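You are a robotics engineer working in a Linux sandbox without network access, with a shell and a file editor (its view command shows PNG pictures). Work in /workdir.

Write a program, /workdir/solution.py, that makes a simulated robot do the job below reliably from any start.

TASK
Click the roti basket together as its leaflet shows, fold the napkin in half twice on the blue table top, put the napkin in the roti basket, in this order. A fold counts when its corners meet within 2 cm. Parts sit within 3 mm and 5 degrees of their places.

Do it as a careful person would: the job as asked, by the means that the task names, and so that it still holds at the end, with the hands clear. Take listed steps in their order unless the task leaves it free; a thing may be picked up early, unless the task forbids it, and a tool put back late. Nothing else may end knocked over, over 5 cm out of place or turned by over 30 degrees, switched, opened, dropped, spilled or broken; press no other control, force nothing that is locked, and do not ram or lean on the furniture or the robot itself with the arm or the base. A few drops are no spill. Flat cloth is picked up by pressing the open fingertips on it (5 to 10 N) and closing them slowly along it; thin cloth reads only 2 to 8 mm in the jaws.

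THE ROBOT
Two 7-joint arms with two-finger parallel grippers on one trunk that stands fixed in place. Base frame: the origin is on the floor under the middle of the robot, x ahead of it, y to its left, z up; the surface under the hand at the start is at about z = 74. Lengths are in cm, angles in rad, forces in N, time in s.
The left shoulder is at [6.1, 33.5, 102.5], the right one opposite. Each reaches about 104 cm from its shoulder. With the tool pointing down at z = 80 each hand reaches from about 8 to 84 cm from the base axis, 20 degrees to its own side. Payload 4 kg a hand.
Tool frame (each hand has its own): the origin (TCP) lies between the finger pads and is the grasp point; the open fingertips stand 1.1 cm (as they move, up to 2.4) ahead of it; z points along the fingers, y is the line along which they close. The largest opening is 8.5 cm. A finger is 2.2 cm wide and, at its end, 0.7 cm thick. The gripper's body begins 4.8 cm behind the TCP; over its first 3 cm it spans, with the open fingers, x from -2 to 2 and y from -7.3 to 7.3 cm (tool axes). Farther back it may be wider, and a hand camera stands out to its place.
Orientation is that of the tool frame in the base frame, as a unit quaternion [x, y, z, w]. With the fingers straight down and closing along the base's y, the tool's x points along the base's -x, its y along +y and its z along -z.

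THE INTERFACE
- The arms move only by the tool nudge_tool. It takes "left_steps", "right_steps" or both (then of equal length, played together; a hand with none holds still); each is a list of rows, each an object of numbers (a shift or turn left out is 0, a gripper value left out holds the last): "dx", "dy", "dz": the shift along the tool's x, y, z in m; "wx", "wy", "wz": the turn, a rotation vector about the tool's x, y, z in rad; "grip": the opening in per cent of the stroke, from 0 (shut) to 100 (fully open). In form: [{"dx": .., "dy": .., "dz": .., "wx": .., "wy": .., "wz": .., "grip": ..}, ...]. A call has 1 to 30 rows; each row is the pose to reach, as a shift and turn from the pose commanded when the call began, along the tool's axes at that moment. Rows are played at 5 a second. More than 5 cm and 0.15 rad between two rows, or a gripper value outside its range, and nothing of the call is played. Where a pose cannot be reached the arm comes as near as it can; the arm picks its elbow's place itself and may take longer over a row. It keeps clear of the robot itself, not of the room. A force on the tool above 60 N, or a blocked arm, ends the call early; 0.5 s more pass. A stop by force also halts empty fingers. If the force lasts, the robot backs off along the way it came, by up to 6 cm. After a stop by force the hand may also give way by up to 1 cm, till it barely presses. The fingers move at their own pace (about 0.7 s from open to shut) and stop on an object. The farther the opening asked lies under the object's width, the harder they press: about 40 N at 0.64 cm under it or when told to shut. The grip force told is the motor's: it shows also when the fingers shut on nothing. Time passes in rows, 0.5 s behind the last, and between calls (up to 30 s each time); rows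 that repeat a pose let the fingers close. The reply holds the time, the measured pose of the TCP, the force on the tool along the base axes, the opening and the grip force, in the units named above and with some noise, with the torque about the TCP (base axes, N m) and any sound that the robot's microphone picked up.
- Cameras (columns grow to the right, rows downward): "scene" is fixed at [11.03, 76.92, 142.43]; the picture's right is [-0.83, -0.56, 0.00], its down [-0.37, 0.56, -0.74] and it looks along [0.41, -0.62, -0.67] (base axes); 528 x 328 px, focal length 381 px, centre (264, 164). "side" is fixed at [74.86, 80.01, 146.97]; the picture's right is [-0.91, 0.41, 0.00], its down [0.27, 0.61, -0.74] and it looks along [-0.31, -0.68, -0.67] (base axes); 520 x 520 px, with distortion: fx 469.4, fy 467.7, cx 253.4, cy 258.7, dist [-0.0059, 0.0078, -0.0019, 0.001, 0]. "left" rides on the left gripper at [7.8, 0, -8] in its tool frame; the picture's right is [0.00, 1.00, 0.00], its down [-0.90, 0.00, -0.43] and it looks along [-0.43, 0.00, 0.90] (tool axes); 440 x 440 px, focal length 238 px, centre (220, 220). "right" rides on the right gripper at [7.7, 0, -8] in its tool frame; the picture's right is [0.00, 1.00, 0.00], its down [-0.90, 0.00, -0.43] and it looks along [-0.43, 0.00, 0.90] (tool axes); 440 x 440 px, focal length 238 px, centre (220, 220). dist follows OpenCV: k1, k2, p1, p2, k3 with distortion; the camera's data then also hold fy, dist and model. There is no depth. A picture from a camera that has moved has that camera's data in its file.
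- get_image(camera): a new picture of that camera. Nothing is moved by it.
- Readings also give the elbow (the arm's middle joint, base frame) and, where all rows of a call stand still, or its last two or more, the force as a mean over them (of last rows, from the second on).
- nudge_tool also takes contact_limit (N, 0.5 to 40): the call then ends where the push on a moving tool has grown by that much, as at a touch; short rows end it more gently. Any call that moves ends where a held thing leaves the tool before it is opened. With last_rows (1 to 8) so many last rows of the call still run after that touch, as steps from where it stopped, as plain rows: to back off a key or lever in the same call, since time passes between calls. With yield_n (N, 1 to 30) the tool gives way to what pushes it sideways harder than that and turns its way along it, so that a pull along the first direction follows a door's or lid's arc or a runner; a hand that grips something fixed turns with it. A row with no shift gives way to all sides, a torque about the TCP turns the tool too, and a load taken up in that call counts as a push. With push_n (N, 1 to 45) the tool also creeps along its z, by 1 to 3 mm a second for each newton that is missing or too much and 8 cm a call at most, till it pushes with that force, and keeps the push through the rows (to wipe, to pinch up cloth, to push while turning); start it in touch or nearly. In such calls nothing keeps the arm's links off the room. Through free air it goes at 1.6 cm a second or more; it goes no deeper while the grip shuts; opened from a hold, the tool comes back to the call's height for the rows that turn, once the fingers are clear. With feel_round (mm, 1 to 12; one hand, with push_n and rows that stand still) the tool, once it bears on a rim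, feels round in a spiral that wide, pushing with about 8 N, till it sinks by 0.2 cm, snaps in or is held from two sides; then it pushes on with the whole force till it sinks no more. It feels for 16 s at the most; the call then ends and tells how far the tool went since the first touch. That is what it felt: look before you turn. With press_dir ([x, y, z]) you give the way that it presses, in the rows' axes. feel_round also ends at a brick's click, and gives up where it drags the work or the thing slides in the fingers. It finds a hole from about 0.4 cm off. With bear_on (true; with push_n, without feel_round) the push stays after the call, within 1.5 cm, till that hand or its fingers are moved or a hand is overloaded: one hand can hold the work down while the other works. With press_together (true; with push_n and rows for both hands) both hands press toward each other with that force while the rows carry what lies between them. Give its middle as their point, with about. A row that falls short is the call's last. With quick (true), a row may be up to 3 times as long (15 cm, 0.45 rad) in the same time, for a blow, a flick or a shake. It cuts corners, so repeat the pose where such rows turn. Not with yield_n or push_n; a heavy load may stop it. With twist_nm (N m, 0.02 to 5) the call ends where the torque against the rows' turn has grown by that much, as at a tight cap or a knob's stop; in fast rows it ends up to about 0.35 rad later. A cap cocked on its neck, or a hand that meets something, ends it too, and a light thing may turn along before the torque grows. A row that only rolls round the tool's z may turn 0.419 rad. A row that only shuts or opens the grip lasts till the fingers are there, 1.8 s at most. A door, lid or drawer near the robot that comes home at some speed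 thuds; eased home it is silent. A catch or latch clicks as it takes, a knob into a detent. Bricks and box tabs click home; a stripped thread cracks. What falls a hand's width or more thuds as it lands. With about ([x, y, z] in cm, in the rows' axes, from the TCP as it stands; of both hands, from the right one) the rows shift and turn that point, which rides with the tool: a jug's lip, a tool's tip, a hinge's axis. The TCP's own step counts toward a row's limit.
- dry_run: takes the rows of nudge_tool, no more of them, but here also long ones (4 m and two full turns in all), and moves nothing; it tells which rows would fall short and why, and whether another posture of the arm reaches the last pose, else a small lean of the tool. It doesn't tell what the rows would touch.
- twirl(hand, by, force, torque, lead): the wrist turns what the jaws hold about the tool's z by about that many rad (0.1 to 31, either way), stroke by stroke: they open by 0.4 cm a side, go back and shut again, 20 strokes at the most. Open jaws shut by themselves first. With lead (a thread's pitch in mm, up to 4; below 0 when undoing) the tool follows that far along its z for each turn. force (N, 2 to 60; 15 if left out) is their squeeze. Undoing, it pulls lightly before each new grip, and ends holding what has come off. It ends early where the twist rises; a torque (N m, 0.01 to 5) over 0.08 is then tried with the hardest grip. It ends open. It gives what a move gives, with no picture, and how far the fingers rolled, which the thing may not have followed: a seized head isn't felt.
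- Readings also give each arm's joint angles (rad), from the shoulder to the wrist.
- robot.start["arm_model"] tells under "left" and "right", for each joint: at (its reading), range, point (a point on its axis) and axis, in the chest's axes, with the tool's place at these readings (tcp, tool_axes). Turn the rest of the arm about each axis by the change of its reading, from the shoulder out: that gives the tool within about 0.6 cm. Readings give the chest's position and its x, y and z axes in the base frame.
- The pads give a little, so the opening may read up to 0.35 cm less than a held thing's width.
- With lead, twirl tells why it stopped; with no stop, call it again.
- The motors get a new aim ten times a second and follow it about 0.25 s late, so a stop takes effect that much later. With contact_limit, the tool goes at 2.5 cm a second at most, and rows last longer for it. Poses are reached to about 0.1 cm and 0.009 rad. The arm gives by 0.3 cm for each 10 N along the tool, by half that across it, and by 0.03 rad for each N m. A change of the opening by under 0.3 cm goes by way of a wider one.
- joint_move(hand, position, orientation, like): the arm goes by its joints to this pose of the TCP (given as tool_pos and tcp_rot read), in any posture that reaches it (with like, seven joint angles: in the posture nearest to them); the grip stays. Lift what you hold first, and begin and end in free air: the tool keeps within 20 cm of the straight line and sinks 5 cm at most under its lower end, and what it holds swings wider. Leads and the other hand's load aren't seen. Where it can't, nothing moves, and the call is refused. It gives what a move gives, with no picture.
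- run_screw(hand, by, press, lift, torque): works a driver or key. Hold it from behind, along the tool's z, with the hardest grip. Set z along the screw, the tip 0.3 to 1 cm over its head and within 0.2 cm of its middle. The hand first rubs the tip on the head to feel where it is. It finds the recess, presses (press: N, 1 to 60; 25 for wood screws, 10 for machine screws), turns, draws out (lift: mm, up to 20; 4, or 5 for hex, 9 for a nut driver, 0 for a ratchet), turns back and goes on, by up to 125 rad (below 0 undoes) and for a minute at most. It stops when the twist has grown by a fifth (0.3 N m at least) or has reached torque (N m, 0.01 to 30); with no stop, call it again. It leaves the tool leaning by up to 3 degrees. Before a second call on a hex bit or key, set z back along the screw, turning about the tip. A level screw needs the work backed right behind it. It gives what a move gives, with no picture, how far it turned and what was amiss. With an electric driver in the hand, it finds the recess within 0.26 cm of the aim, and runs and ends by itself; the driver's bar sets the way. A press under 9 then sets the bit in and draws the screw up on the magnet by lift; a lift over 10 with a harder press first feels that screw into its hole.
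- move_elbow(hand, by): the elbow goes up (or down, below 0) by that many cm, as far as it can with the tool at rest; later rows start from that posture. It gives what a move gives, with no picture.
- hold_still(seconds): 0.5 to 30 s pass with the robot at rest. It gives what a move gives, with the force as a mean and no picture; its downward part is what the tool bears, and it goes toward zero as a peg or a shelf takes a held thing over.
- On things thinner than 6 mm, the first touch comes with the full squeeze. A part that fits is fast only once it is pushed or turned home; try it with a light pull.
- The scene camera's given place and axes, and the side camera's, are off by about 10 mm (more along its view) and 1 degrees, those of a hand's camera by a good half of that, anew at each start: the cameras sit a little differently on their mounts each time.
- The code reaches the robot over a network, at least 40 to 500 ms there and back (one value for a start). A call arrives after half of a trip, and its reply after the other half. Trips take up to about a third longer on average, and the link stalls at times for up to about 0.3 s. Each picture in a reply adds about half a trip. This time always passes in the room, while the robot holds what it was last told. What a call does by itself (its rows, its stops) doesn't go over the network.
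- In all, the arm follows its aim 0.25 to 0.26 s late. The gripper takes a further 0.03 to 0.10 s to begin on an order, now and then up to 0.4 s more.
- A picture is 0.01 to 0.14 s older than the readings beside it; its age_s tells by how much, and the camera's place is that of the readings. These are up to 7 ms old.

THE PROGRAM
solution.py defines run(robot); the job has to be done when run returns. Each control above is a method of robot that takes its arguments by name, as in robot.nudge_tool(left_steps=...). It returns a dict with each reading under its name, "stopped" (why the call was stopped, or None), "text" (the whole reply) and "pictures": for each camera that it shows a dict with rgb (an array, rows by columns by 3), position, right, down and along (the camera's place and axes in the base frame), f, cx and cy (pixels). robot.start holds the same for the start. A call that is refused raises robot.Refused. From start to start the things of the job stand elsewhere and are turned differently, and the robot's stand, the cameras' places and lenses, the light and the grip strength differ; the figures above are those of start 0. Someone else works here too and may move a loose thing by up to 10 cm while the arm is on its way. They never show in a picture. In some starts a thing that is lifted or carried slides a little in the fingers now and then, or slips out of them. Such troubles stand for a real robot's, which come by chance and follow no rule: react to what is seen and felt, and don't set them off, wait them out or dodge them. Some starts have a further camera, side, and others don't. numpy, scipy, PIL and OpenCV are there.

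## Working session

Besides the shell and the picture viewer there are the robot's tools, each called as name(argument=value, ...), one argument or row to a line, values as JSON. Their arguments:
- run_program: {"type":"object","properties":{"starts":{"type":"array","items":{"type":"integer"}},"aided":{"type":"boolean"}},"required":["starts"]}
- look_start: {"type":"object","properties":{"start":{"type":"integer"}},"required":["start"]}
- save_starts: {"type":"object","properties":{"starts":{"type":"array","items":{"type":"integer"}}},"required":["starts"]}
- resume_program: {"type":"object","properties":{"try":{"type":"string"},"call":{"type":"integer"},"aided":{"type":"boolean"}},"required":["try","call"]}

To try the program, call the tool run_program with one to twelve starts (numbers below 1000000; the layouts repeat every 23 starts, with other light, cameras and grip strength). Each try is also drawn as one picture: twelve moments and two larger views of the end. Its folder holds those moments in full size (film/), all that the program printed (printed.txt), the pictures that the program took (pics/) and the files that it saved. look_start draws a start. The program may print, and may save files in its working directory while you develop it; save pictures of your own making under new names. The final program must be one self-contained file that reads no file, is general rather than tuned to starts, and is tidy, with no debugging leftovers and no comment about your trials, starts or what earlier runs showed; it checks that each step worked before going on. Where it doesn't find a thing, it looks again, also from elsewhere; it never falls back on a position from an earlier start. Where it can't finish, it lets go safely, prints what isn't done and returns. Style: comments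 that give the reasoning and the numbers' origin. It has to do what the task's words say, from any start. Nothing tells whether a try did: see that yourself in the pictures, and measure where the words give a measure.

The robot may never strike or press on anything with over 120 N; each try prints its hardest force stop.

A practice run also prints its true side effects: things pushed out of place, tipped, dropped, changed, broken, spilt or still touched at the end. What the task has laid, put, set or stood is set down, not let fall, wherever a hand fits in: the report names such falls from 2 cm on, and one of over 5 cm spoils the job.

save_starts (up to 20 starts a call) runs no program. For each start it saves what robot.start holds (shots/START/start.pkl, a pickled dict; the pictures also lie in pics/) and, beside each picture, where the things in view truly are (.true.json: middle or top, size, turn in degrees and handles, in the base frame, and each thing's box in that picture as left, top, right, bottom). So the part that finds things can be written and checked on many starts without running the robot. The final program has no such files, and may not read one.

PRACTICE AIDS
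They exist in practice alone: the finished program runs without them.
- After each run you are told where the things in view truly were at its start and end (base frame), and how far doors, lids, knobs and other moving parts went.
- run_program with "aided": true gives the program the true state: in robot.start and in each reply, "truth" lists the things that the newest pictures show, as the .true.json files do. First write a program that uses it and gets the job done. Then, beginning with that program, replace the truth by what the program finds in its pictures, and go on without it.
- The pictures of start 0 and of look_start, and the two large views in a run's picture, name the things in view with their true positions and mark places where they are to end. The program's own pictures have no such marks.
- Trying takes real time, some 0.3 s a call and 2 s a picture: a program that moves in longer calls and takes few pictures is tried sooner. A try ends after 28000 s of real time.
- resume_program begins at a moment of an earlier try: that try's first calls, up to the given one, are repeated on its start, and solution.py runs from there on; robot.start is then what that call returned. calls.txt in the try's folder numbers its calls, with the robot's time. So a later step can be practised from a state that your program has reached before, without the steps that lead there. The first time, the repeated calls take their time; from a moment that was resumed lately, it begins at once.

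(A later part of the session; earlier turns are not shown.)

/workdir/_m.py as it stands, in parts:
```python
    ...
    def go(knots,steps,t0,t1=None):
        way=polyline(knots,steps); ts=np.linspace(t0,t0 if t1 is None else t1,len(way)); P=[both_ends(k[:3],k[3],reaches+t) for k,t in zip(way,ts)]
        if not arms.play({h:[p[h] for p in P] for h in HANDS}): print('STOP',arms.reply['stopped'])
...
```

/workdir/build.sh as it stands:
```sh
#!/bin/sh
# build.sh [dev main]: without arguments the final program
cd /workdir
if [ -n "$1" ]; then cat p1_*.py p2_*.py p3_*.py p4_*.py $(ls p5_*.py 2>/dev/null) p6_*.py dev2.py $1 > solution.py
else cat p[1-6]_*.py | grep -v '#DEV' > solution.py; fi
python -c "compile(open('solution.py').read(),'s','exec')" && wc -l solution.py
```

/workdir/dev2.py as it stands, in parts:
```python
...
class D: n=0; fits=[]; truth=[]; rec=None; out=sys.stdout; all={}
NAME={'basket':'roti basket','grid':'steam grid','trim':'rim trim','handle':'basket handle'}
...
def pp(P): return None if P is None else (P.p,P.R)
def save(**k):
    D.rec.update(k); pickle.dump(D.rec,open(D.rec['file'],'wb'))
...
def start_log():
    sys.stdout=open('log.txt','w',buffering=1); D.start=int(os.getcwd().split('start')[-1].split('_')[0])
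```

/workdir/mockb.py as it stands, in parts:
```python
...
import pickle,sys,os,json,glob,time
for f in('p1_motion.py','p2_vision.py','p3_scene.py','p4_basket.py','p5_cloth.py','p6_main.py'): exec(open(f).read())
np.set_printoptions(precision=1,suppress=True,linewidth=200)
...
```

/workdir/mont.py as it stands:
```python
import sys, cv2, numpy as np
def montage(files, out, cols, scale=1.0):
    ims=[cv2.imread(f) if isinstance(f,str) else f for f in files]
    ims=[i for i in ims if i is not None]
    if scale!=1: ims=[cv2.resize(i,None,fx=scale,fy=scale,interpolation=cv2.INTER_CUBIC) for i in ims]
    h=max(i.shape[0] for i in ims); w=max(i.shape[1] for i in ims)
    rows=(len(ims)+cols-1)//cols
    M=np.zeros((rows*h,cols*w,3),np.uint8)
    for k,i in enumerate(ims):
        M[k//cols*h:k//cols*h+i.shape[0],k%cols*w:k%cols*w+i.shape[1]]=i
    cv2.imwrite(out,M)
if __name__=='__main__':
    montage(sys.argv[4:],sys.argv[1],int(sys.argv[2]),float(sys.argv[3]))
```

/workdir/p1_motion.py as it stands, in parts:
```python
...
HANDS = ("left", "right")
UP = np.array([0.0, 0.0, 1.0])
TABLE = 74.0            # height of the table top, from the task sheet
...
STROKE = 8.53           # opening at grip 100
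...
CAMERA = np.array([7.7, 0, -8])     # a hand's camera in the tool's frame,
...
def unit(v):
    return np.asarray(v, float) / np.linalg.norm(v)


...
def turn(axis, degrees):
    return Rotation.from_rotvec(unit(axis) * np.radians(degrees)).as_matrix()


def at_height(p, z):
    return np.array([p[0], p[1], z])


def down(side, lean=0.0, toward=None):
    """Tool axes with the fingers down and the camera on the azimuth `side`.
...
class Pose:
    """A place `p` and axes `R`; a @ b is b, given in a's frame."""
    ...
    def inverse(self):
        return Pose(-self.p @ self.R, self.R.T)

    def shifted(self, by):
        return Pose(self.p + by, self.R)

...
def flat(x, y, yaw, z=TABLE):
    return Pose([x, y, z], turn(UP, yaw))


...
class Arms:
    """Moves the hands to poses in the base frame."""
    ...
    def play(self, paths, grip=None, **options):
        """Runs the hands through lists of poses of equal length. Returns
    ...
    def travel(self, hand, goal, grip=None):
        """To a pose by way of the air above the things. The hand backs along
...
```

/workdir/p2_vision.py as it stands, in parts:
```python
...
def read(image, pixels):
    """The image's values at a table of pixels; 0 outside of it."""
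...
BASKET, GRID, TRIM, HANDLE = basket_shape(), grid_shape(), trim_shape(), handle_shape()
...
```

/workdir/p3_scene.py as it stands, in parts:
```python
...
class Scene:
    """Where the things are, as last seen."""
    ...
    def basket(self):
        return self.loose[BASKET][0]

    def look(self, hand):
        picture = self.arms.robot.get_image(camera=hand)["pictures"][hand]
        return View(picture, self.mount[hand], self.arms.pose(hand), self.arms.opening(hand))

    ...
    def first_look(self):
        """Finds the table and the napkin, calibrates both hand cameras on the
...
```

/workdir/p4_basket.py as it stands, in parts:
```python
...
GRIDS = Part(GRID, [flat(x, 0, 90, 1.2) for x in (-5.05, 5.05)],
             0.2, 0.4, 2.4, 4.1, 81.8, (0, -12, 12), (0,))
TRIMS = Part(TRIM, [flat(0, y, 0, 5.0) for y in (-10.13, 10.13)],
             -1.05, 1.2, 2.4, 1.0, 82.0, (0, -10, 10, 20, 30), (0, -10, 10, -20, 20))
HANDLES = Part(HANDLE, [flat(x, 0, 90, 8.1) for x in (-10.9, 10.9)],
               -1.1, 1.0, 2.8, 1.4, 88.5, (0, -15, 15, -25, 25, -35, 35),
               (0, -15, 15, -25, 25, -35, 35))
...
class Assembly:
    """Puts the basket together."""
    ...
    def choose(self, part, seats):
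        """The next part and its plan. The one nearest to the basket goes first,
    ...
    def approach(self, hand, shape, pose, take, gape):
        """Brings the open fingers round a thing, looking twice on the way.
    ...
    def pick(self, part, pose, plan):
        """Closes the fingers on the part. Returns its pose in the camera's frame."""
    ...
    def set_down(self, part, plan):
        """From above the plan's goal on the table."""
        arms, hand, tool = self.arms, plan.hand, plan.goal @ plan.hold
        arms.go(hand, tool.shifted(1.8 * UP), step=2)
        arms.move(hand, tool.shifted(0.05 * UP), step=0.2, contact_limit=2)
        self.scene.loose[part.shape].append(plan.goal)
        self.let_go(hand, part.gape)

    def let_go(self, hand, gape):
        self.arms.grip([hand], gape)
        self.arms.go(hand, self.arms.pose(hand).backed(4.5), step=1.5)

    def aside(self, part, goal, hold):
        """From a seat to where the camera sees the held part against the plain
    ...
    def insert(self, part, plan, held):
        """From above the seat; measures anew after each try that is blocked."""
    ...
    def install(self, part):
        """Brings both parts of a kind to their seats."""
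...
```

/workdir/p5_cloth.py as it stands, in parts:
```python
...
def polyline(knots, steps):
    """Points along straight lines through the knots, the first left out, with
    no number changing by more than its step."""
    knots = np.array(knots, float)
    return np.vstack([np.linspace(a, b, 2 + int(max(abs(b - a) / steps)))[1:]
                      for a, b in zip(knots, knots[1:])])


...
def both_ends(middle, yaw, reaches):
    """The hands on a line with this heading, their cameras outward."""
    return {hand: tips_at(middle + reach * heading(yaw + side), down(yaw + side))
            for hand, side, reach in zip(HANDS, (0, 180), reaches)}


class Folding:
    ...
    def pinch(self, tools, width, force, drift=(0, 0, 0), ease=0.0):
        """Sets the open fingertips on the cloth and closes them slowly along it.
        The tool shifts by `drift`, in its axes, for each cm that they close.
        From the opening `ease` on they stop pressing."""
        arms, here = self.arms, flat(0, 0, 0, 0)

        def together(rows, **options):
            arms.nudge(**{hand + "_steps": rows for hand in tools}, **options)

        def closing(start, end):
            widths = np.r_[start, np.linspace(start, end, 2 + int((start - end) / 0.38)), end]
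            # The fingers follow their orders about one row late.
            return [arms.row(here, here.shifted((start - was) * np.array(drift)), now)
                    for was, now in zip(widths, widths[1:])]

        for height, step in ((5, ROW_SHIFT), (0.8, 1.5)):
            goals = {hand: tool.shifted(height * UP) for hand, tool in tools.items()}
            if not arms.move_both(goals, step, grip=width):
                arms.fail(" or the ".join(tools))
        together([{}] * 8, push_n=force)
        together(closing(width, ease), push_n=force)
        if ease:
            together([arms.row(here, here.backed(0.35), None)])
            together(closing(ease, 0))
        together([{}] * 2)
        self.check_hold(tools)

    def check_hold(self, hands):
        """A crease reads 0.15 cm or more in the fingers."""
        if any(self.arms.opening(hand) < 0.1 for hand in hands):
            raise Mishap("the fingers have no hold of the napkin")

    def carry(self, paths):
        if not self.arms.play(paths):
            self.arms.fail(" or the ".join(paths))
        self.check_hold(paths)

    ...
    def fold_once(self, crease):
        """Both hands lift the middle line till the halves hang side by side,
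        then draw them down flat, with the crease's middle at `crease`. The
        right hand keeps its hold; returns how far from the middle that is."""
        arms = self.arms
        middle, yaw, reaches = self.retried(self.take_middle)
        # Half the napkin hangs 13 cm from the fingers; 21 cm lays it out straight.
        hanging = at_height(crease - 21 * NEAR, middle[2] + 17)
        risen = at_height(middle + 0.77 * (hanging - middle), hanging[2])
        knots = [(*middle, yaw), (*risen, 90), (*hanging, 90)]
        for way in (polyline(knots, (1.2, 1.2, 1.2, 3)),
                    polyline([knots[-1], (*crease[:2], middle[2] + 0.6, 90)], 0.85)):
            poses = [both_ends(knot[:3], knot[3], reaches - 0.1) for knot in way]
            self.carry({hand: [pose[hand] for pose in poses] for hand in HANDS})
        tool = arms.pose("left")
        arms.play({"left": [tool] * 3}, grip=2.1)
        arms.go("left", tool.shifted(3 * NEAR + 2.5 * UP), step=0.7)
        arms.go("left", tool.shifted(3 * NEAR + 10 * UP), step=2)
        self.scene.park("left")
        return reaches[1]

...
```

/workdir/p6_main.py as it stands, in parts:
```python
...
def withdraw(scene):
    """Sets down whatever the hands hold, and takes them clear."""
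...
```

```bash
cd /workdir; python - <<'E'
s=open('p5_cloth.py').read()
s=s.replace('''        together([{}] * 2)
        self.check_hold(tools)
''','''        # Shut by an order of its own, as cloth that shifts can end the rows early.
        together([{"grip": 0.0}, {}])
        self.check_hold(tools)
''')
old=s[s.index("        knots = [(*middle, yaw), (*risen, 90), (*hanging, 90)]"):s.index('        tool = arms.pose("left")\n')]
new='''
        def draw(knots, steps):
            poses = [both_ends(knot[:3], knot[3], reaches + knot[4]) for knot in polyline(knots, steps)]
            self.carry({hand: [pose[hand] for pose in poses] for hand in HANDS})

        # The hands spread by 0.1 cm each, which keeps the crease taut with 2 to 4 N.
        draw([(*middle, yaw, -0.1), (*risen, 90, 0.1), (*hanging, 90, 0.1)], (1.2, 1.2, 1.2, 3, 1))
        # A hem that still swings would be tucked under as it meets the table.
        arms.robot.hold_still(seconds=4)
        draw([(*hanging, 90, 0.1), (*crease[:2], middle[2] + 0.6, 90, 0.1)], 0.85)
'''
s=s.replace(old,new)
open('p5_cloth.py','w').write(s)
E
cat > l9.py <<'E'
def views(scene,hand,at,tag):
    for k,(x,y,h) in enumerate(((0,0,27),(0,7,24),(0,-7,24),(-7,0,24))):
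        try:
            axes=down(0,8); scene.arms.travel(hand,Pose(at_height(at.p,TABLE)+(x,y,h)-axes@CAMERA,axes),STROKE); scene.look(hand,tag); save(drop=pp(at))
        except Exception as e: print('view',e)
    print('DROP',tag,D.n,at.p,round(at.yaw),'basket',scene.basket.p,round(scene.basket.yaw),[{k:t.get(k) for k in('centre','yaw','tilt')} for t in D.truth if t['name']==NAME[tag[4:]]])
def drop(A,part,where,rng):
    scene,arms=A.scene,A.arms
    for _ in range(5):
        seats=[s for s in part.seats if s not in [x for _,x in scene.seated]]
        pose,plan=A.choose(part,seats[:len(scene.loose[part.shape])])
        try:
            pose=A.approach(plan.hand,part.shape,pose,plan.take,part.gape)
            if pose is None: continue
            A.pick(part,pose,plan)
            if not plan.seat and where!='table':
                A.carry(part,plan,pose,plan.goal); A.set_down(part,plan); continue
            way=unit(at_height(pose.p-plan.goal.p,0))
            if where=='table': goal=Pose(pose.p+rng.uniform(0.3,0.6)*(plan.goal.p-pose.p) if part is not TRIMS else pose.p,pose.R)
            else: goal=Pose(plan.goal.p+where*way+rng.normal(0,0.7,3),turn(UP,rng.normal(0,1.3*where+1))@plan.goal.R)
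            A.carry(part,plan,pose,goal); h=plan.hand; T=arms.pose(h)
            if where=='table': arms.go(h,Pose(at_height(T.p,(flat(0,0,0,TABLE+part.shape.rest+rng.choice([2.5,5]))@plan.hold).p[2]),T.R)); T=arms.pose(h)
            v=rng.choice([0,1.5,3]); arms.play({h:[T.shifted(-way*v*k) for k in(1,2,3)]},grip=4)
            at=arms.pose(h)@plan.hold.inverse(); print('speed',v,'where',where)
            arms.go(h,arms.pose(h).shifted(6*UP)); views(scene,h,at,'drop'+part.shape.name); return
        except Mishap as e:
            print('MISHAP',e); h=plan.hand; at=arms.pose(h)@plan.hold.inverse(); A.let_go(h,part.gape)
            if 'slip' in str(e): return views(scene,h,at,'drop'+part.shape.name)
def run(robot):
    start_log(); scene=Scene(Arms(robot)); A=Assembly(scene); rng=np.random.default_rng(D.start); k=D.start%12
    scene.first_look()
    def one():
        if k%3: A.install(GRIDS._replace(seats=[min(GRIDS.seats,key=lambda s:rng.random())]))
    def first():
        for _ in range(4):
            if k%3==0 or scene.seated: return
            pose,plan=A.choose(GRIDS,GRIDS.seats); pose=A.approach(plan.hand,GRID,pose,plan.take,2.4)
            if pose is None: continue
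            held=A.pick(GRIDS,pose,plan)
            if plan.seat: A.carry(GRIDS,plan,pose,plan.goal.shifted(A.aside(GRIDS,plan.goal,plan.hold))); A.insert(GRIDS,plan,held)
            else: A.carry(GRIDS,plan,pose,plan.goal); A.set_down(GRIDS,plan)
    for st in (first,lambda:drop(A,GRIDS,[1,3,5,7,9,11,13,15,2,6,10,14][k],rng),lambda:drop(A,TRIMS,'table',rng),lambda:drop(A,TRIMS,k%4*1.5,rng),lambda:drop(A,HANDLES,'table',rng)):
        try: st()
        except Exception as e:
            traceback.print_exc(file=sys.stdout); print('FAIL',e)
            try: withdraw(scene)
            except Exception: traceback.print_exc(file=sys.stdout)
    print('DONE',scene.arms.reply['t'])
E
cat lab.py l9.py > _m.py; sh build.sh _m.py
```

```text
1891 solution.py
```

run_program(
  starts=[300,301,302,303,304,305,306,307,308,309,310,311],
  aided=true,
)

```text
start 300: the program ran to its end; ended at 201 s after 121 calls; force stops 0; side effects: none; picture: runs/051_start300/film.png
truly, at the start (base frame, cm): roti basket middle [55.7, -45.5, 76.2], turned -86.0 degrees; steam grid middle [56.5, 8.5, 74.8], turned -94.0 degrees; steam grid middle [48.8, 29.5, 74.8], turned -136.0 degrees; basket handle middle [68.0, 23.8, 77.2], turned -90.0 degrees; rim trim middle [38.9, -45.9, 74.6], turned -111.0 degrees; basket handle middle [68.0, 16.8, 77.2], turned -90.0 degrees; rim trim middle [77.6, -49.4, 74.6], turned 145.0 degrees; napkin middle [63.9, -13.4, 74.1], its own corners [[47.5, 1.4, 74.1], [49.2, -28.7, 74.1], [78.6, -27.5, 75.8], [77.8, 2.4, 74.2]], 100% lying open; blue table top top [70.0, -16.7, 74.0], turned -90.0 degrees; roti basket top [55.7, -45.5, 75.2], turned -86.0 degrees; roti basket leaflet middle [87.7, -4.9, 87.3], turned -90.0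 degrees
truly, at the end (base frame, cm): roti basket middle [55.7, -45.5, 76.2], turned -86.0 degrees; steam grid middle [55.9, -50.5, 75.2], turned -86.0 degrees; steam grid middle [48.8, 29.5, 74.8], turned -136.0 degrees; basket handle middle [68.0, 23.8, 77.2], turned -90.0 degrees; rim trim middle [40.0, -36.4, 74.6], turned -115.0 degrees; basket handle middle [61.3, -21.4, 74.7], turned 90.0 degrees; rim trim middle [77.6, -49.4, 74.6], turned 145.0 degrees; napkin middle [63.9, -13.4, 74.1], its own corners [[47.5, 1.4, 74.1], [49.4, -28.7, 74.1], [78.6, -27.6, 75.7], [77.8, 2.4, 74.2]], 100% lying open; blue table top top [70.0, -16.7, 74.0], turned -90.0 degrees; roti basket top [55.7, -45.5, 75.2], turned -86.0 degrees

start 301: the program ran to its end; ended at 274 s after 162 calls; force stops 0; side effects: none; picture: runs/051_start301/film.png
truly, at the start (base frame, cm): roti basket middle [55.9, -33.5, 76.2], turned 85.0 degrees; steam grid middle [48.7, 18.9, 74.8], turned -91.0 degrees; steam grid middle [49.5, 39.0, 74.8], turned 68.0 degrees; basket handle middle [68.0, 33.7, 77.2], turned -90.0 degrees; rim trim middle [40.5, -25.5, 74.6], turned -97.0 degrees; basket handle middle [68.0, 26.8, 77.2], turned -90.0 degrees; rim trim middle [85.8, -35.1, 74.6], turned -177.0 degrees; napkin middle [56.3, 2.0, 74.1], its own corners [[39.9, 16.9, 74.9], [41.4, -13.2, 74.1], [71.7, -12.3, 74.2], [70.2, 17.9, 74.1]], 100% lying open; blue table top top [70.0, -6.7, 74.0], turned -90.0 degrees; roti basket top [55.9, -33.5, 75.2], turned 85.0 degrees
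truly, at the end (base frame, cm): roti basket middle [55.9, -33.2, 76.2], turned 85.0 degrees; steam grid middle [56.3, -28.2, 75.2], turned -94.0 degrees; steam grid middle [55.5, -37.3, 77.0], turned -101.0 degrees; basket handle middle [68.0, 33.7, 77.2], turned -90.0 degrees; rim trim middle [40.3, -25.7, 74.6], turned -97.0 degrees; basket handle middle [62.8, 0.5, 74.7], turned 91.0 degrees; rim trim middle [70.4, -35.9, 74.6], turned -112.0 degrees; napkin middle [56.3, 2.0, 74.0], its own corners [[40.1, 17.1, 74.1], [41.4, -13.2, 74.1], [71.7, -12.3, 74.2], [70.0, 17.9, 74.1]], 100% lying open; blue table top top [70.0, -6.7, 74.0], turned -90.0 degrees; roti basket top [55.9, -33.2, 75.2], turned 85.0 degrees; roti basket leaflet middle [85.8, -2.9, 87.3], turned -86.0 degrees

start 302: the program ran to its end; ended at 316 s after 155 calls; force stops 0; side effects: none; picture: runs/051_start302/film.png
truly, at the start (base frame, cm): roti basket middle [63.3, -31.2, 76.2], turned -106.0 degrees; steam grid middle [55.1, 31.2, 74.8], turned 95.0 degrees; steam grid middle [50.6, 54.0, 74.8], turned 153.0 degrees; basket handle middle [73.0, 43.8, 77.2], turned -90.0 degrees; rim trim middle [45.1, -14.4, 74.6], turned -97.0 degrees; basket handle middle [73.0, 36.8, 77.2], turned -90.0 degrees; rim trim middle [82.1, -18.1, 74.6], turned -76.0 degrees; napkin middle [62.6, 7.2, 74.0], its own corners [[46.2, 22.2, 74.1], [47.6, -8.0, 74.1], [78.0, -7.3, 74.2], [76.6, 23.0, 74.1]], 100% lying open; blue table top top [75.0, 3.3, 74.0], turned -90.0 degrees; roti basket top [63.3, -31.2, 75.2], turned -106.0 degrees
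truly, at the end (base frame, cm): roti basket middle [63.3, -31.2, 76.2], turned -106.0 degrees; steam grid middle [48.3, 18.7, 74.9], turned 180.0 degrees; steam grid middle [50.9, 45.8, 74.8], turned 158.0 degrees; basket handle middle [73.0, 43.8, 77.2], turned -90.0 degrees; rim trim middle [68.8, -32.2, 75.8], turned -126.0 degrees; basket handle middle [71.1, 11.5, 74.6], turned 91.0 degrees; rim trim middle [76.5, -17.3, 74.6], turned -76.0 degrees; napkin middle [62.6, 7.2, 74.0], its own corners [[46.3, 22.2, 74.1], [47.6, -8.0, 74.1], [78.0, -7.3, 74.2], [76.6, 23.0, 74.1]], 100% lying open; blue table top top [75.0, 3.3, 74.0], turned -90.0 degrees; roti basket top [63.3, -31.2, 75.2], turned -106.0 degrees; roti basket leaflet middle [92.4, 13.4, 87.3], turned -92.0 degrees

start 303: the program ran to its end; ended at 205 s after 118 calls; force stops 0; side effects: none; picture: runs/051_start303/film.png
truly, at the start (base frame, cm): roti basket middle [50.1, -39.2, 76.2], turned -90.0 degrees; steam grid middle [46.1, 17.3, 74.8], turned -70.0 degrees; steam grid middle [45.3, 33.2, 74.8], turned 94.0 degrees; basket handle middle [63.0, 28.8, 77.2], turned -90.0 degrees; rim trim middle [36.3, -37.0, 74.6], turned 87.0 degrees; basket handle middle [63.0, 21.8, 77.2], turned -90.0 degrees; rim trim middle [66.6, -32.6, 74.6], turned -74.0 degrees; napkin middle [52.6, -7.8, 74.0], its own corners [[36.3, 7.2, 74.1], [37.6, -23.0, 74.1], [68.0, -22.3, 74.2], [66.6, 8.0, 74.1]], 100% lying open; blue table top top [65.0, -11.7, 74.0], turned -90.0 degrees; roti basket top [50.1, -39.2, 75.2], turned -90.0 degrees; roti basket leaflet middle [86.1, -6.9, 87.3], turned -94.0 degrees
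truly, at the end (base frame, cm): roti basket middle [50.1, -39.2, 76.2], turned -90.0 degrees; steam grid middle [49.6, -38.6, 77.2], turned -89.0 degrees; steam grid middle [45.3, 33.2, 74.8], turned 94.0 degrees; basket handle middle [63.0, 28.8, 77.2], turned -90.0 degrees; rim trim middle [36.4, -37.0, 74.6], turned 86.0 degrees; basket handle middle [57.9, -5.8, 74.6], turned 92.0 degrees; rim trim middle [62.3, -36.7, 74.6], turned -87.0 degrees; napkin middle [52.6, -7.8, 74.0], its own corners [[36.3, 7.2, 74.1], [37.6, -23.0, 74.1], [68.0, -22.3, 74.2], [66.6, 8.0, 74.1]], 100% lying open; blue table top top [65.0, -11.7, 74.0], turned -90.0 degrees; roti basket top [50.1, -39.2, 75.2], turned -90.0 degrees; roti basket leaflet middle [86.1, -6.9, 87.3], turned -94.0 degrees

start 304: the program ran to its end; ended at 299 s after 168 calls; force stops 0; side effects: none; picture: runs/051_start304/film.png
truly, at the start (base frame, cm): roti basket middle [50.4, -26.1, 76.2], turned -97.0 degrees; steam grid middle [44.1, 32.6, 74.8], turned -93.0 degrees; steam grid middle [46.0, 51.3, 74.8], turned 115.0 degrees; basket handle middle [63.0, 43.7, 77.2], turned -90.0 degrees; rim trim middle [33.7, -25.5, 74.6], turned -94.0 degrees; basket handle middle [63.0, 36.8, 77.2], turned -90.0 degrees; rim trim middle [73.1, -18.4, 74.6], turned 63.0 degrees; napkin middle [52.6, 7.2, 74.0], its own corners [[36.3, 22.2, 74.1], [37.6, -8.1, 74.1], [68.0, -7.3, 74.2], [66.6, 22.9, 74.1]], 100% lying open; blue table top top [65.0, 3.3, 74.0], turned -90.0 degrees; roti basket top [50.4, -26.1, 75.2], turned -97.0 degrees; roti basket leaflet middle [83.1, 13.9, 87.3], turned -92.0 degrees
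truly, at the end (base frame, cm): roti basket middle [50.5, -25.9, 76.2], turned -97.0 degrees; steam grid middle [51.1, -20.7, 75.2], turned 83.0 degrees; steam grid middle [44.2, -8.2, 74.9], turned 109.0 degrees; basket handle middle [63.0, 43.7, 77.2], turned -90.0 degrees; rim trim middle [33.2, -25.5, 74.6], turned -91.0 degrees; basket handle middle [56.3, 8.2, 74.7], turned 63.0 degrees; rim trim middle [74.3, -27.9, 74.6], turned 66.0 degrees; napkin middle [52.6, 7.2, 74.0], its own corners [[36.3, 22.2, 74.1], [37.6, -8.1, 74.1], [68.0, -7.3, 74.2], [66.6, 22.9, 74.1]], 100% lying open; blue table top top [65.0, 3.3, 74.0], turned -90.0 degrees; roti basket top [50.5, -25.9, 75.2], turned -97.0 degrees; roti basket leaflet middle [83.1, 13.9, 87.3], turned -92.0 degrees

start 305: the program ran to its end; ended at 292 s after 168 calls; force stops 0; side effects: none; picture: runs/051_start305/film.png
truly, at the start (base frame, cm): roti basket middle [63.1, -21.2, 76.2], turned -89.0 degrees; steam grid middle [52.8, 29.9, 74.8], turned -79.0 degrees; steam grid middle [57.0, 48.5, 74.8], turned -105.0 degrees; basket handle middle [73.0, 43.8, 77.2], turned -90.0 degrees; rim trim middle [47.2, -29.8, 74.6], turned -109.0 degrees; basket handle middle [73.0, 36.8, 77.2], turned -90.0 degrees; rim trim middle [78.6, -22.8, 74.6], turned 103.0 degrees; napkin middle [66.8, 5.3, 74.0], its own corners [[50.6, 20.5, 74.1], [51.7, -9.7, 74.1], [82.0, -9.3, 74.2], [81.0, 21.0, 74.1]], 100% lying open; blue table top top [75.0, 3.3, 74.0], turned -90.0 degrees; roti basket top [63.1, -21.2, 75.2], turned -89.0 degrees
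truly, at the end (base frame, cm): roti basket middle [63.1, -21.6, 76.2], turned -89.0 degrees; steam grid middle [63.3, -26.8, 75.2], turned -89.0 degrees; steam grid middle [59.9, -6.7, 77.1], turned 93.0 degrees; basket handle middle [73.0, 43.8, 77.2], turned -90.0 degrees; rim trim middle [70.8, -22.3, 75.8], turned -86.0 degrees; basket handle middle [67.7, 8.1, 74.6], turned 89.0 degrees; rim trim middle [76.5, -24.1, 74.6], turned 104.0 degrees; napkin middle [66.8, 5.3, 74.0], its own corners [[50.6, 20.5, 74.1], [51.7, -9.7, 74.1], [82.0, -9.3, 74.2], [81.0, 21.0, 74.1]], 100% lying open; blue table top top [75.0, 3.3, 74.0], turned -90.0 degrees; roti basket top [63.1, -21.6, 75.2], turned -89.0 degrees; roti basket leaflet middle [95.7, 1.4, 87.3], turned -93.0 degrees

start 306: the program ran to its end; ended at 227 s after 134 calls; force stops 0; side effects: none; picture: runs/051_start306/film.png
truly, at the start (base frame, cm): roti basket middle [56.0, -37.8, 76.2], turned -85.0 degrees; steam grid middle [48.1, 22.2, 74.8], turned -60.0 degrees; steam grid middle [48.1, 43.8, 74.8], turned 41.0 degrees; basket handle middle [68.0, 33.8, 77.2], turned -90.0 degrees; rim trim middle [39.8, -30.0, 74.6], turned -91.0 degrees; basket handle middle [68.0, 26.8, 77.2], turned -90.0 degrees; rim trim middle [87.3, -27.1, 74.6], turned -20.0 degrees; napkin middle [54.3, -5.6, 74.0], its own corners [[39.2, 10.7, 74.1], [38.1, -19.5, 74.1], [68.4, -21.2, 74.2], [69.5, 9.0, 74.1]], 100% lying open; blue table top top [70.0, -6.7, 74.0], turned -90.0 degrees; roti basket top [56.0, -37.8, 75.2], turned -85.0 degrees
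truly, at the end (base frame, cm): roti basket middle [56.0, -37.8, 76.2], turned -85.0 degrees; steam grid middle [55.6, -34.2, 77.7], turned -133.0 degrees; steam grid middle [48.1, 43.8, 74.8], turned 41.0 degrees; basket handle middle [68.0, 33.8, 77.2], turned -90.0 degrees; rim trim middle [39.8, -29.8, 74.6], turned -91.0 degrees; basket handle middle [65.8, 6.8, 74.6], turned 70.0 degrees; rim trim middle [69.0, -34.4, 74.6], turned -86.0 degrees; napkin middle [54.3, -5.6, 74.0], its own corners [[39.2, 10.7, 74.1], [38.1, -19.5, 74.1], [68.4, -21.2, 74.2], [69.6, 9.0, 74.1]], 100% lying open; blue table top top [70.0, -6.7, 74.0], turned -90.0 degrees; roti basket top [56.0, -37.8, 75.2], turned -85.0 degrees; roti basket leaflet middle [87.6, 2.2, 87.3], turned -97.0 degrees

start 307: the program ran to its end; ended at 286 s after 146 calls; force stops 0; side effects: none; picture: runs/051_start307/film.png
truly, at the start (base frame, cm): roti basket middle [55.3, -37.9, 76.2], turned -90.0 degrees; steam grid middle [51.8, 19.1, 74.8], turned -90.0 degrees; steam grid middle [46.5, 36.4, 74.8], turned -9.0 degrees; basket handle middle [68.0, 33.8, 77.2], turned -90.0 degrees; rim trim middle [39.8, -34.9, 74.6], turned 95.0 degrees; basket handle middle [68.0, 26.8, 77.2], turned -90.0 degrees; rim trim middle [81.1, -35.6, 74.6], turned 75.0 degrees; napkin middle [56.2, -6.4, 74.0], its own corners [[39.4, 8.2, 74.1], [41.7, -22.0, 74.1], [72.0, -20.4, 74.2], [69.8, 9.8, 74.1]], 100% lying open; blue table top top [70.0, -6.7, 74.0], turned -90.0 degrees; roti basket top [55.3, -37.9, 75.2], turned -90.0 degrees
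truly, at the end (base frame, cm): roti basket middle [55.3, -37.9, 76.2], turned -90.0 degrees; steam grid middle [52.1, 14.1, 74.8], turned -89.0 degrees; steam grid middle [46.7, 34.8, 74.8], turned -16.0 degrees; basket handle middle [68.0, 33.8, 77.2], turned -90.0 degrees; rim trim middle [40.0, -35.1, 74.6], turned 96.0 degrees; basket handle middle [62.9, -7.0, 74.7], turned 93.0 degrees; rim trim middle [69.8, -36.0, 74.6], turned 91.0 degrees; napkin middle [56.2, -6.4, 74.0], its own corners [[39.4, 8.2, 74.1], [41.7, -22.0, 74.1], [72.0, -20.4, 74.2], [69.8, 9.8, 74.1]], 100% lying open; blue table top top [70.0, -6.7, 74.0], turned -90.0 degrees; roti basket top [55.3, -37.9, 75.2], turned -90.0 degrees; roti basket leaflet middle [87.4, -4.2, 87.3], turned -87.0 degrees

start 308: the program ran to its end; ended at 266 s after 160 calls; force stops 0; side effects: none; picture: runs/051_start308/film.png
truly, at the start (base frame, cm): roti basket middle [65.6, -40.2, 76.2], turned -69.0 degrees; steam grid middle [55.5, 14.2, 74.8], turned -90.0 degrees; steam grid middle [56.9, 32.6, 74.8], turned -33.0 degrees; basket handle middle [73.0, 28.8, 77.2], turned -90.0 degrees; rim trim middle [45.9, -37.3, 74.6], turned -79.0 degrees; basket handle middle [73.0, 21.8, 77.2], turned -90.0 degrees; rim trim middle [81.3, -12.4, 74.6], turned 81.0 degrees; napkin middle [62.6, -7.8, 74.0], its own corners [[46.3, 7.2, 74.1], [47.6, -23.0, 74.1], [78.0, -22.3, 74.2], [76.6, 8.0, 74.1]], 100% lying open; blue table top top [75.0, -11.7, 74.0], turned -90.0 degrees; roti basket top [65.6, -40.2, 75.2], turned -69.0 degrees
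truly, at the end (base frame, cm): roti basket middle [65.6, -40.2, 76.2], turned -69.0 degrees; steam grid middle [55.5, 14.3, 74.8], turned -89.0 degrees; steam grid middle [67.3, -43.7, 77.4], turned -69.0 degrees; basket handle middle [73.0, 28.8, 77.2], turned -90.0 degrees; rim trim middle [45.8, -37.2, 74.6], turned -79.0 degrees; basket handle middle [71.7, -14.5, 74.6], turned 88.0 degrees; rim trim middle [77.5, -35.1, 74.6], turned 104.0 degrees; napkin middle [62.6, -7.8, 74.0], its own corners [[46.3, 7.2, 74.1], [47.6, -23.0, 74.1], [78.0, -22.2, 74.2], [76.6, 8.0, 74.1]], 100% lying open; blue table top top [75.0, -11.7, 74.0], turned -90.0 degrees; roti basket top [65.6, -40.2, 75.2], turned -69.0 degrees; roti basket leaflet middle [97.2, -14.0, 87.3], turned -93.0 degrees

start 309: the program ran to its end; ended at 202 s after 117 calls; force stops 0; side effects: none; picture: runs/051_start309/film.png
truly, at the start (base frame, cm): roti basket middle [48.5, -32.1, 76.2], turned 89.0 degrees; steam grid middle [37.8, 23.8, 74.8], turned 72.0 degrees; steam grid middle [41.8, 43.4, 74.8], turned -140.0 degrees; basket handle middle [58.0, 33.8, 77.2], turned -90.0 degrees; rim trim middle [29.6, -37.1, 74.6], turned 109.0 degrees; basket handle middle [58.0, 26.8, 77.2], turned -90.0 degrees; rim trim middle [64.4, -38.9, 74.6], turned 78.0 degrees; napkin middle [47.6, -2.8, 74.0], its own corners [[31.2, 12.2, 74.1], [32.6, -18.0, 74.1], [63.0, -17.3, 74.2], [61.6, 13.0, 74.1]], 100% lying open; blue table top top [60.0, -6.7, 74.0], turned -90.0 degrees; roti basket top [48.5, -32.1, 75.2], turned 89.0 degrees; roti basket leaflet middle [76.1, -2.8, 87.3], turned -90.0 degrees
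truly, at the end (base frame, cm): roti basket middle [44.9, -30.3, 76.2], turned 91.0 degrees; steam grid middle [44.0, -28.4, 77.4], turned 78.0 degrees; steam grid middle [41.8, 43.4, 74.8], turned -140.0 degrees; basket handle middle [58.0, 33.8, 77.2], turned -90.0 degrees; rim trim middle [57.3, -33.2, 74.6], turned 84.0 degrees; basket handle middle [53.9, 1.1, 74.7], turned 85.0 degrees; rim trim middle [64.7, -39.0, 74.6], turned 78.0 degrees; napkin middle [47.6, -2.8, 74.0], its own corners [[31.2, 12.2, 74.1], [32.6, -18.0, 74.1], [63.0, -17.3, 74.2], [61.6, 13.0, 74.1]], 100% lying open; blue table top top [60.0, -6.7, 74.0], turned -90.0 degrees; roti basket top [44.9, -30.3, 75.2], turned 91.0 degrees; roti basket leaflet middle [76.1, -2.8, 87.3], turned -90.0 degrees

start 310: the program ran to its end; ended at 289 s after 156 calls; force stops 0; side effects: none; picture: runs/051_start310/film.png
truly, at the start (base frame, cm): roti basket middle [56.5, -42.2, 76.2], turned -90.0 degrees; steam grid middle [50.4, 16.7, 74.8], turned -67.0 degrees; steam grid middle [47.5, 33.9, 74.8], turned 103.0 degrees; basket handle middle [68.0, 23.8, 77.2], turned -90.0 degrees; rim trim middle [40.4, -42.8, 74.6], turned 113.0 degrees; basket handle middle [68.0, 16.8, 77.2], turned -90.0 degrees; rim trim middle [77.5, -39.5, 74.6], turned -149.0 degrees; napkin middle [57.1, -10.3, 74.0], its own corners [[40.1, 3.9, 74.1], [42.9, -26.2, 74.1], [73.1, -24.0, 74.2], [70.4, 6.2, 74.1]], 100% lying open; blue table top top [70.0, -16.7, 74.0], turned -90.0 degrees; roti basket top [56.5, -42.2, 75.2], turned -90.0 degrees
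truly, at the end (base frame, cm): roti basket middle [62.8, -42.2, 76.2], turned -92.0 degrees; steam grid middle [62.5, -47.3, 75.2], turned -92.0 degrees; steam grid middle [56.4, -25.4, 74.9], turned 94.0 degrees; basket handle middle [68.0, 23.8, 77.2], turned -90.0 degrees; rim trim middle [40.2, -42.6, 74.6], turned 113.0 degrees; basket handle middle [63.7, -7.6, 74.6], turned 91.0 degrees; rim trim middle [69.9, -40.8, 77.5], turned -88.0 degrees; napkin middle [57.1, -10.3, 74.0], its own corners [[40.1, 3.9, 74.1], [42.9, -26.2, 74.1], [73.1, -24.0, 74.2], [70.4, 6.2, 74.1]], 100% lying open; blue table top top [70.0, -16.7, 74.0], turned -90.0 degrees; roti basket top [62.8, -42.2, 75.2], turned -92.0 degrees; roti basket leaflet middle [89.7, -9.7, 87.3], turned -95.0 degrees

start 311: the program ran to its end; ended at 262 s after 157 calls; force stops 0; side effects: rb trim0 on the floor; picture: runs/051_start311/film.png
truly, at the start (base frame, cm): roti basket middle [46.4, -38.0, 76.2], turned -88.0 degrees; steam grid middle [44.6, 21.8, 74.8], turned -89.0 degrees; steam grid middle [47.0, 40.4, 74.8], turned 30.0 degrees; basket handle middle [63.0, 28.8, 77.2], turned -90.0 degrees; rim trim middle [32.2, -18.4, 74.6], turned -92.0 degrees; basket handle middle [63.0, 21.8, 77.2], turned -90.0 degrees; rim trim middle [73.0, -46.6, 74.6], turned 46.0 degrees; napkin middle [52.6, -7.8, 74.0], its own corners [[36.3, 7.2, 74.1], [37.6, -23.0, 74.1], [68.0, -22.3, 74.2], [66.6, 8.0, 74.1]], 100% lying open; blue table top top [65.0, -11.7, 74.0], turned -90.0 degrees; roti basket top [46.4, -38.0, 75.2], turned -88.0 degrees; roti basket leaflet middle [83.7, -14.1, 87.3], turned -101.0 degrees
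truly, at the end (base frame, cm): roti basket middle [46.4, -38.2, 76.2], turned -88.0 degrees; steam grid middle [46.7, -43.3, 75.2], turned -88.0 degrees; steam grid middle [46.9, -11.0, 74.9], turned 104.0 degrees; basket handle middle [63.0, 28.8, 77.2], turned -90.0 degrees; rim trim middle [12.8, -24.9, 0.6], turned 9.0 degrees; basket handle middle [53.4, -16.4, 75.1], turned -75.0 degrees; rim trim middle [78.2, -54.9, 74.6], turned 36.0 degrees; napkin middle [52.6, -7.8, 74.0], its own corners [[36.3, 7.2, 74.1], [37.6, -23.0, 74.1], [68.0, -22.3, 74.2], [66.6, 8.0, 74.1]], 100% lying open; blue table top top [65.0, -11.7, 74.0], turned -90.0 degrees; roti basket top [46.4, -38.2, 75.2], turned -88.0 degrees
```

```bash
cd /workdir; for s in $(seq 300 311); do echo "# $s"; grep -h '^DROP\|^FAIL\|^MISHAP\|^view' runs/051_start$s/log.txt | sed "s/'centre': //g; s/'yaw': //g; s/'tilt': /T/g; s/  */ /g; s/basket \[.*\] -*[0-9]* \[/[/" | cut -c1-150; done; python - <<'E'
import glob
from mont import montage
for n in('grid','trim','handle'):
    F=[f for s in range(300,312) for f in sorted(glob.glob(f'runs/051_start{s}/*drop{n}*.png'))[::4]]
    montage(F,f'tmp_{n}.png',4 if n!='trim' else 6,0.85 if n!='trim' else 0.65)
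E
```

```text
# 300
DROP dropgrid 23 [ 55.41 -54.82 81.83] -176 [{[55.9, -50.5, 75.2], -86.0, T0}, {[48.8, 29.5, 74.8], -136.0, T0}]
MISHAP a trim is not where it was
MISHAP a trim is not where it was
MISHAP a trim is not where it was
MISHAP a trim is not where it was
MISHAP a trim is not where it was
MISHAP a trim is not where it was
MISHAP a trim is not where it was
MISHAP a trim is not where it was
MISHAP a trim is not where it was
MISHAP a trim is not where it was
DROP drophandle 41 [ 59.95 -32.53 84.16] 0 [{[68.0, 23.8, 77.2], -90.0, T0}, {[61.3, -21.4, 74.7], 90.0, T93}]
# 301
DROP dropgrid 31 [ 56.83 -45.62 81.57] -9 [{[56.3, -28.2, 75.2], -94.0, T0}, {[55.5, -37.3, 77.0], -101.0, T10}]
DROP droptrim 38 [ 43.04 -29.5 80.36] 83 [{[40.3, -25.7, 74.6], -97.0, T0}, {[85.8, -35.1, 74.6], -177.0, T0}]
MISHAP a trim is not where it was
DROP droptrim 48 [ 59.59 -31.5 81.98] 83 [{[40.3, -25.7, 74.6], -97.0, T0}, {[70.4, -35.9, 74.6], -112.0, T0}]
DROP drophandle 55 [62.04 -5.37 81.69] 0 [{[68.0, 33.7, 77.2], -90.0, T0}, {[62.8, 0.5, 74.7], 91.0, T93}]
# 302
FAIL it slipped out of the fingers
MISHAP it slipped out of the fingers
DROP dropgrid 31 [50.02 43.09 77.37] 70 [{[48.3, 18.7, 74.9], 180.0, T1}, {[50.9, 45.8, 74.8], 158.0, T0}]
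FAIL the right hand did not get there: the pose is out of reach
DROP droptrim 41 [ 77.91 -37.92 81.78] 73 [{[68.8, -32.2, 75.8], -126.0, T5}, {[76.5, -17.3, 74.6], -76.0, T0}]
DROP drophandle 48 [69.89 10.79 81.71] 0 [{[73.0, 43.8, 77.2], -90.0, T0}, {[71.1, 11.5, 74.6], 91.0, T92}]
# 303
DROP dropgrid 22 [ 49.45 -46.7 81.77] 3 [{[49.5, -38.6, 77.4], -89.0, T11}, {[45.3, 33.2, 74.8], 94.0, T0}]
DROP droptrim 29 [ 45.31 -37.89 80.24] 86 [{[36.4, -37.0, 74.6], 86.0, T0}, {[66.6, -32.6, 74.6], -74.0, T0}]
DROP droptrim 36 [ 62.4 -36.49 82.04] 93 [{[36.4, -37.0, 74.6], 86.0, T0}, {[62.3, -36.7, 74.6], -87.0, T0}]
DROP drophandle 43 [57.62 -7.17 84.11] 0 [{[63.0, 28.8, 77.2], -90.0, T0}, {[57.9, -5.8, 74.6], 92.0, T92}]
# 304
MISHAP it slipped out of the fingers
DROP dropgrid 34 [ 45.09 -12.18 81.68] -165 [{[51.1, -20.7, 75.2], 83.0, T0}, {[44.2, -8.2, 74.9], 109.0, T1}]
view the right hand did not get there: the pose is out of reach
DROP droptrim 40 [ 33.54 -25.72 77.89] 86 [{[33.2, -25.5, 74.6], -91.0, T0}, {[73.1, -18.4, 74.6], 63.0, T0}]
DROP droptrim 47 [ 53.28 -31.93 81.96] 84 [{[33.2, -25.5, 74.6], -91.0, T0}, {[74.3, -27.9, 74.6], 66.0, T90}]
DROP drophandle 54 [57.88 12.35 81.93] 0 [{[63.0, 43.7, 77.2], -90.0, T0}, {[56.3, 8.2, 74.7], 63.0, T93}]
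# 305
DROP dropgrid 34 [ 61.6 -10.96 81.82] -177 [{[63.3, -26.8, 75.2], -89.0, T0}, {[59.9, -6.7, 77.1], 93.0, T34}]
FAIL it found no way there; nothing moved
DROP droptrim 44 [ 70.89 -22.35 82.04] 94 [{[70.8, -22.3, 75.8], -86.0, T0}, {[76.5, -24.1, 74.6], 104.0, T0}]
DROP drophandle 51 [66.58 7.4 81.79] 0 [{[73.0, 43.8, 77.2], -90.0, T0}, {[67.7, 8.1, 74.6], 89.0, T92}]
# 306
DROP dropgrid 22 [ 54.47 -30.54 81.7 ] -34 [{[55.6, -34.2, 77.7], -133.0, T15}, {[48.1, 43.8, 74.8], 41.0, T0}]
DROP droptrim 29 [ 42.3 -33.32 80.13] 89 [{[39.8, -29.8, 74.6], -91.0, T0}, {[87.3, -27.1, 74.6], -20.0, T0}]
DROP droptrim 39 [ 63.01 -41.12 81.92] 94 [{[39.8, -29.8, 74.6], -91.0, T0}, {[69.0, -34.4, 74.6], -86.0, T0}]
DROP drophandle 46 [62.51 -9.61 81.7 ] 0 [{[68.0, 33.8, 77.2], -90.0, T0}, {[65.8, 6.8, 74.6], 70.0, T92}]
# 307
FAIL it slipped out of the fingers
MISHAP it slipped out of the fingers
DROP dropgrid 25 [47.9 26.93 77.5 ] 43 [{[52.1, 14.1, 74.8], -89.0, T0}, {[46.7, 34.8, 74.8], -16.0, T0}]
DROP droptrim 32 [ 44.28 -35.64 80.25] 96 [{[40.0, -35.1, 74.6], 96.0, T0}, {[81.1, -35.6, 74.6], 75.0, T0}]
DROP droptrim 42 [ 65.88 -37.75 81.98] 83 [{[40.0, -35.1, 74.6], 96.0, T0}, {[69.8, -36.0, 74.6], 91.0, T0}]
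DROP drophandle 49 [ 60.53 -17.93 81.61] 0 [{[68.0, 33.8, 77.2], -90.0, T0}, {[62.9, -7.0, 74.7], 93.0, T93}]
# 308
FAIL it slipped out of the fingers
DROP dropgrid 28 [ 68.81 -47.36 82.18] 21 [{[55.5, 14.3, 74.8], -89.0, T0}, {[67.3, -43.7, 77.4], -69.0, T8}]
DROP droptrim 35 [ 45.9 -37.3 77.9] 101 [{[45.8, -37.2, 74.6], -79.0, T0}, {[81.3, -12.4, 74.6], 81.0, T0}]
DROP droptrim 45 [ 75.05 -36.58 82.14] 112 [{[45.8, -37.2, 74.6], -79.0, T0}, {[77.5, -35.1, 74.6], 104.0, T0}]
DROP drophandle 52 [ 71.11 -21.59 84.35] 1 [{[73.0, 28.8, 77.2], -90.0, T0}, {[71.7, -14.5, 74.6], 88.0, T92}]
# 309
DROP dropgrid 22 [ 46.31 -30.45 81.89] 164 [{[46.9, -29.9, 77.5], 75.0, T13}, {[41.8, 43.4, 74.8], -140.0, T0}]
DROP droptrim 29 [ 58.73 -32.18 77.66] 78 [{[29.6, -37.1, 74.6], 109.0, T0}, {[64.7, -39.0, 74.6], 78.0, T0}]
DROP droptrim 36 [ 61.78 -32.64 81.67] 84 [{[57.3, -33.2, 74.6], 84.0, T0}, {[64.7, -39.0, 74.6], 78.0, T0}]
DROP drophandle 43 [53.17 -9.19 84.22] 0 [{[58.0, 33.8, 77.2], -90.0, T0}, {[53.9, 1.1, 74.7], 85.0, T92}]
# 310
DROP dropgrid 32 [ 55.16 -27.53 81.78] -9 [{[56.5, -47.4, 75.2], -90.0, T0}, {[55.5, -26.5, 77.1], 81.0, T33}]
DROP droptrim 39 [ 49.15 -41.64 77.77] 113 [{[40.2, -42.6, 74.6], 113.0, T0}, {[80.1, -39.2, 74.6], -142.0, T0}]
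DROP droptrim 46 [ 69.71 -40.7 82.11] 91 [{[40.2, -42.6, 74.6], 113.0, T0}, {[69.9, -40.8, 77.5], -88.0, T11}]
DROP drophandle 53 [ 63.01 -13.9 84.32] 0 [{[68.0, 23.8, 77.2], -90.0, T0}, {[63.7, -7.6, 74.6], 91.0, T92}]
# 311
MISHAP it slipped out of the fingers
DROP dropgrid 31 [ 46.92 -13.02 81.74] -165 [{[46.7, -43.3, 75.2], -88.0, T0}, {[46.9, -11.1, 74.9], 104.0, T0}]
DROP droptrim 38 [ 32.25 -18.27 77.85] 87 [{[12.8, -24.9, 0.6], 9.0, T180}, {[73.0, -46.6, 74.6], 46.0, T0}]
MISHAP a trim is not where it was
MISHAP a trim is not where it was
MISHAP a trim is not where it was
MISHAP a trim is not where it was
MISHAP a trim is not where it was
DROP drophandle 51 [ 52.12 -25.16 84.14] 0 [{[63.0, 28.8, 77.2], -90.0, T0}, {[53.4, -16.4, 75.1], -75.0, T83}]
```

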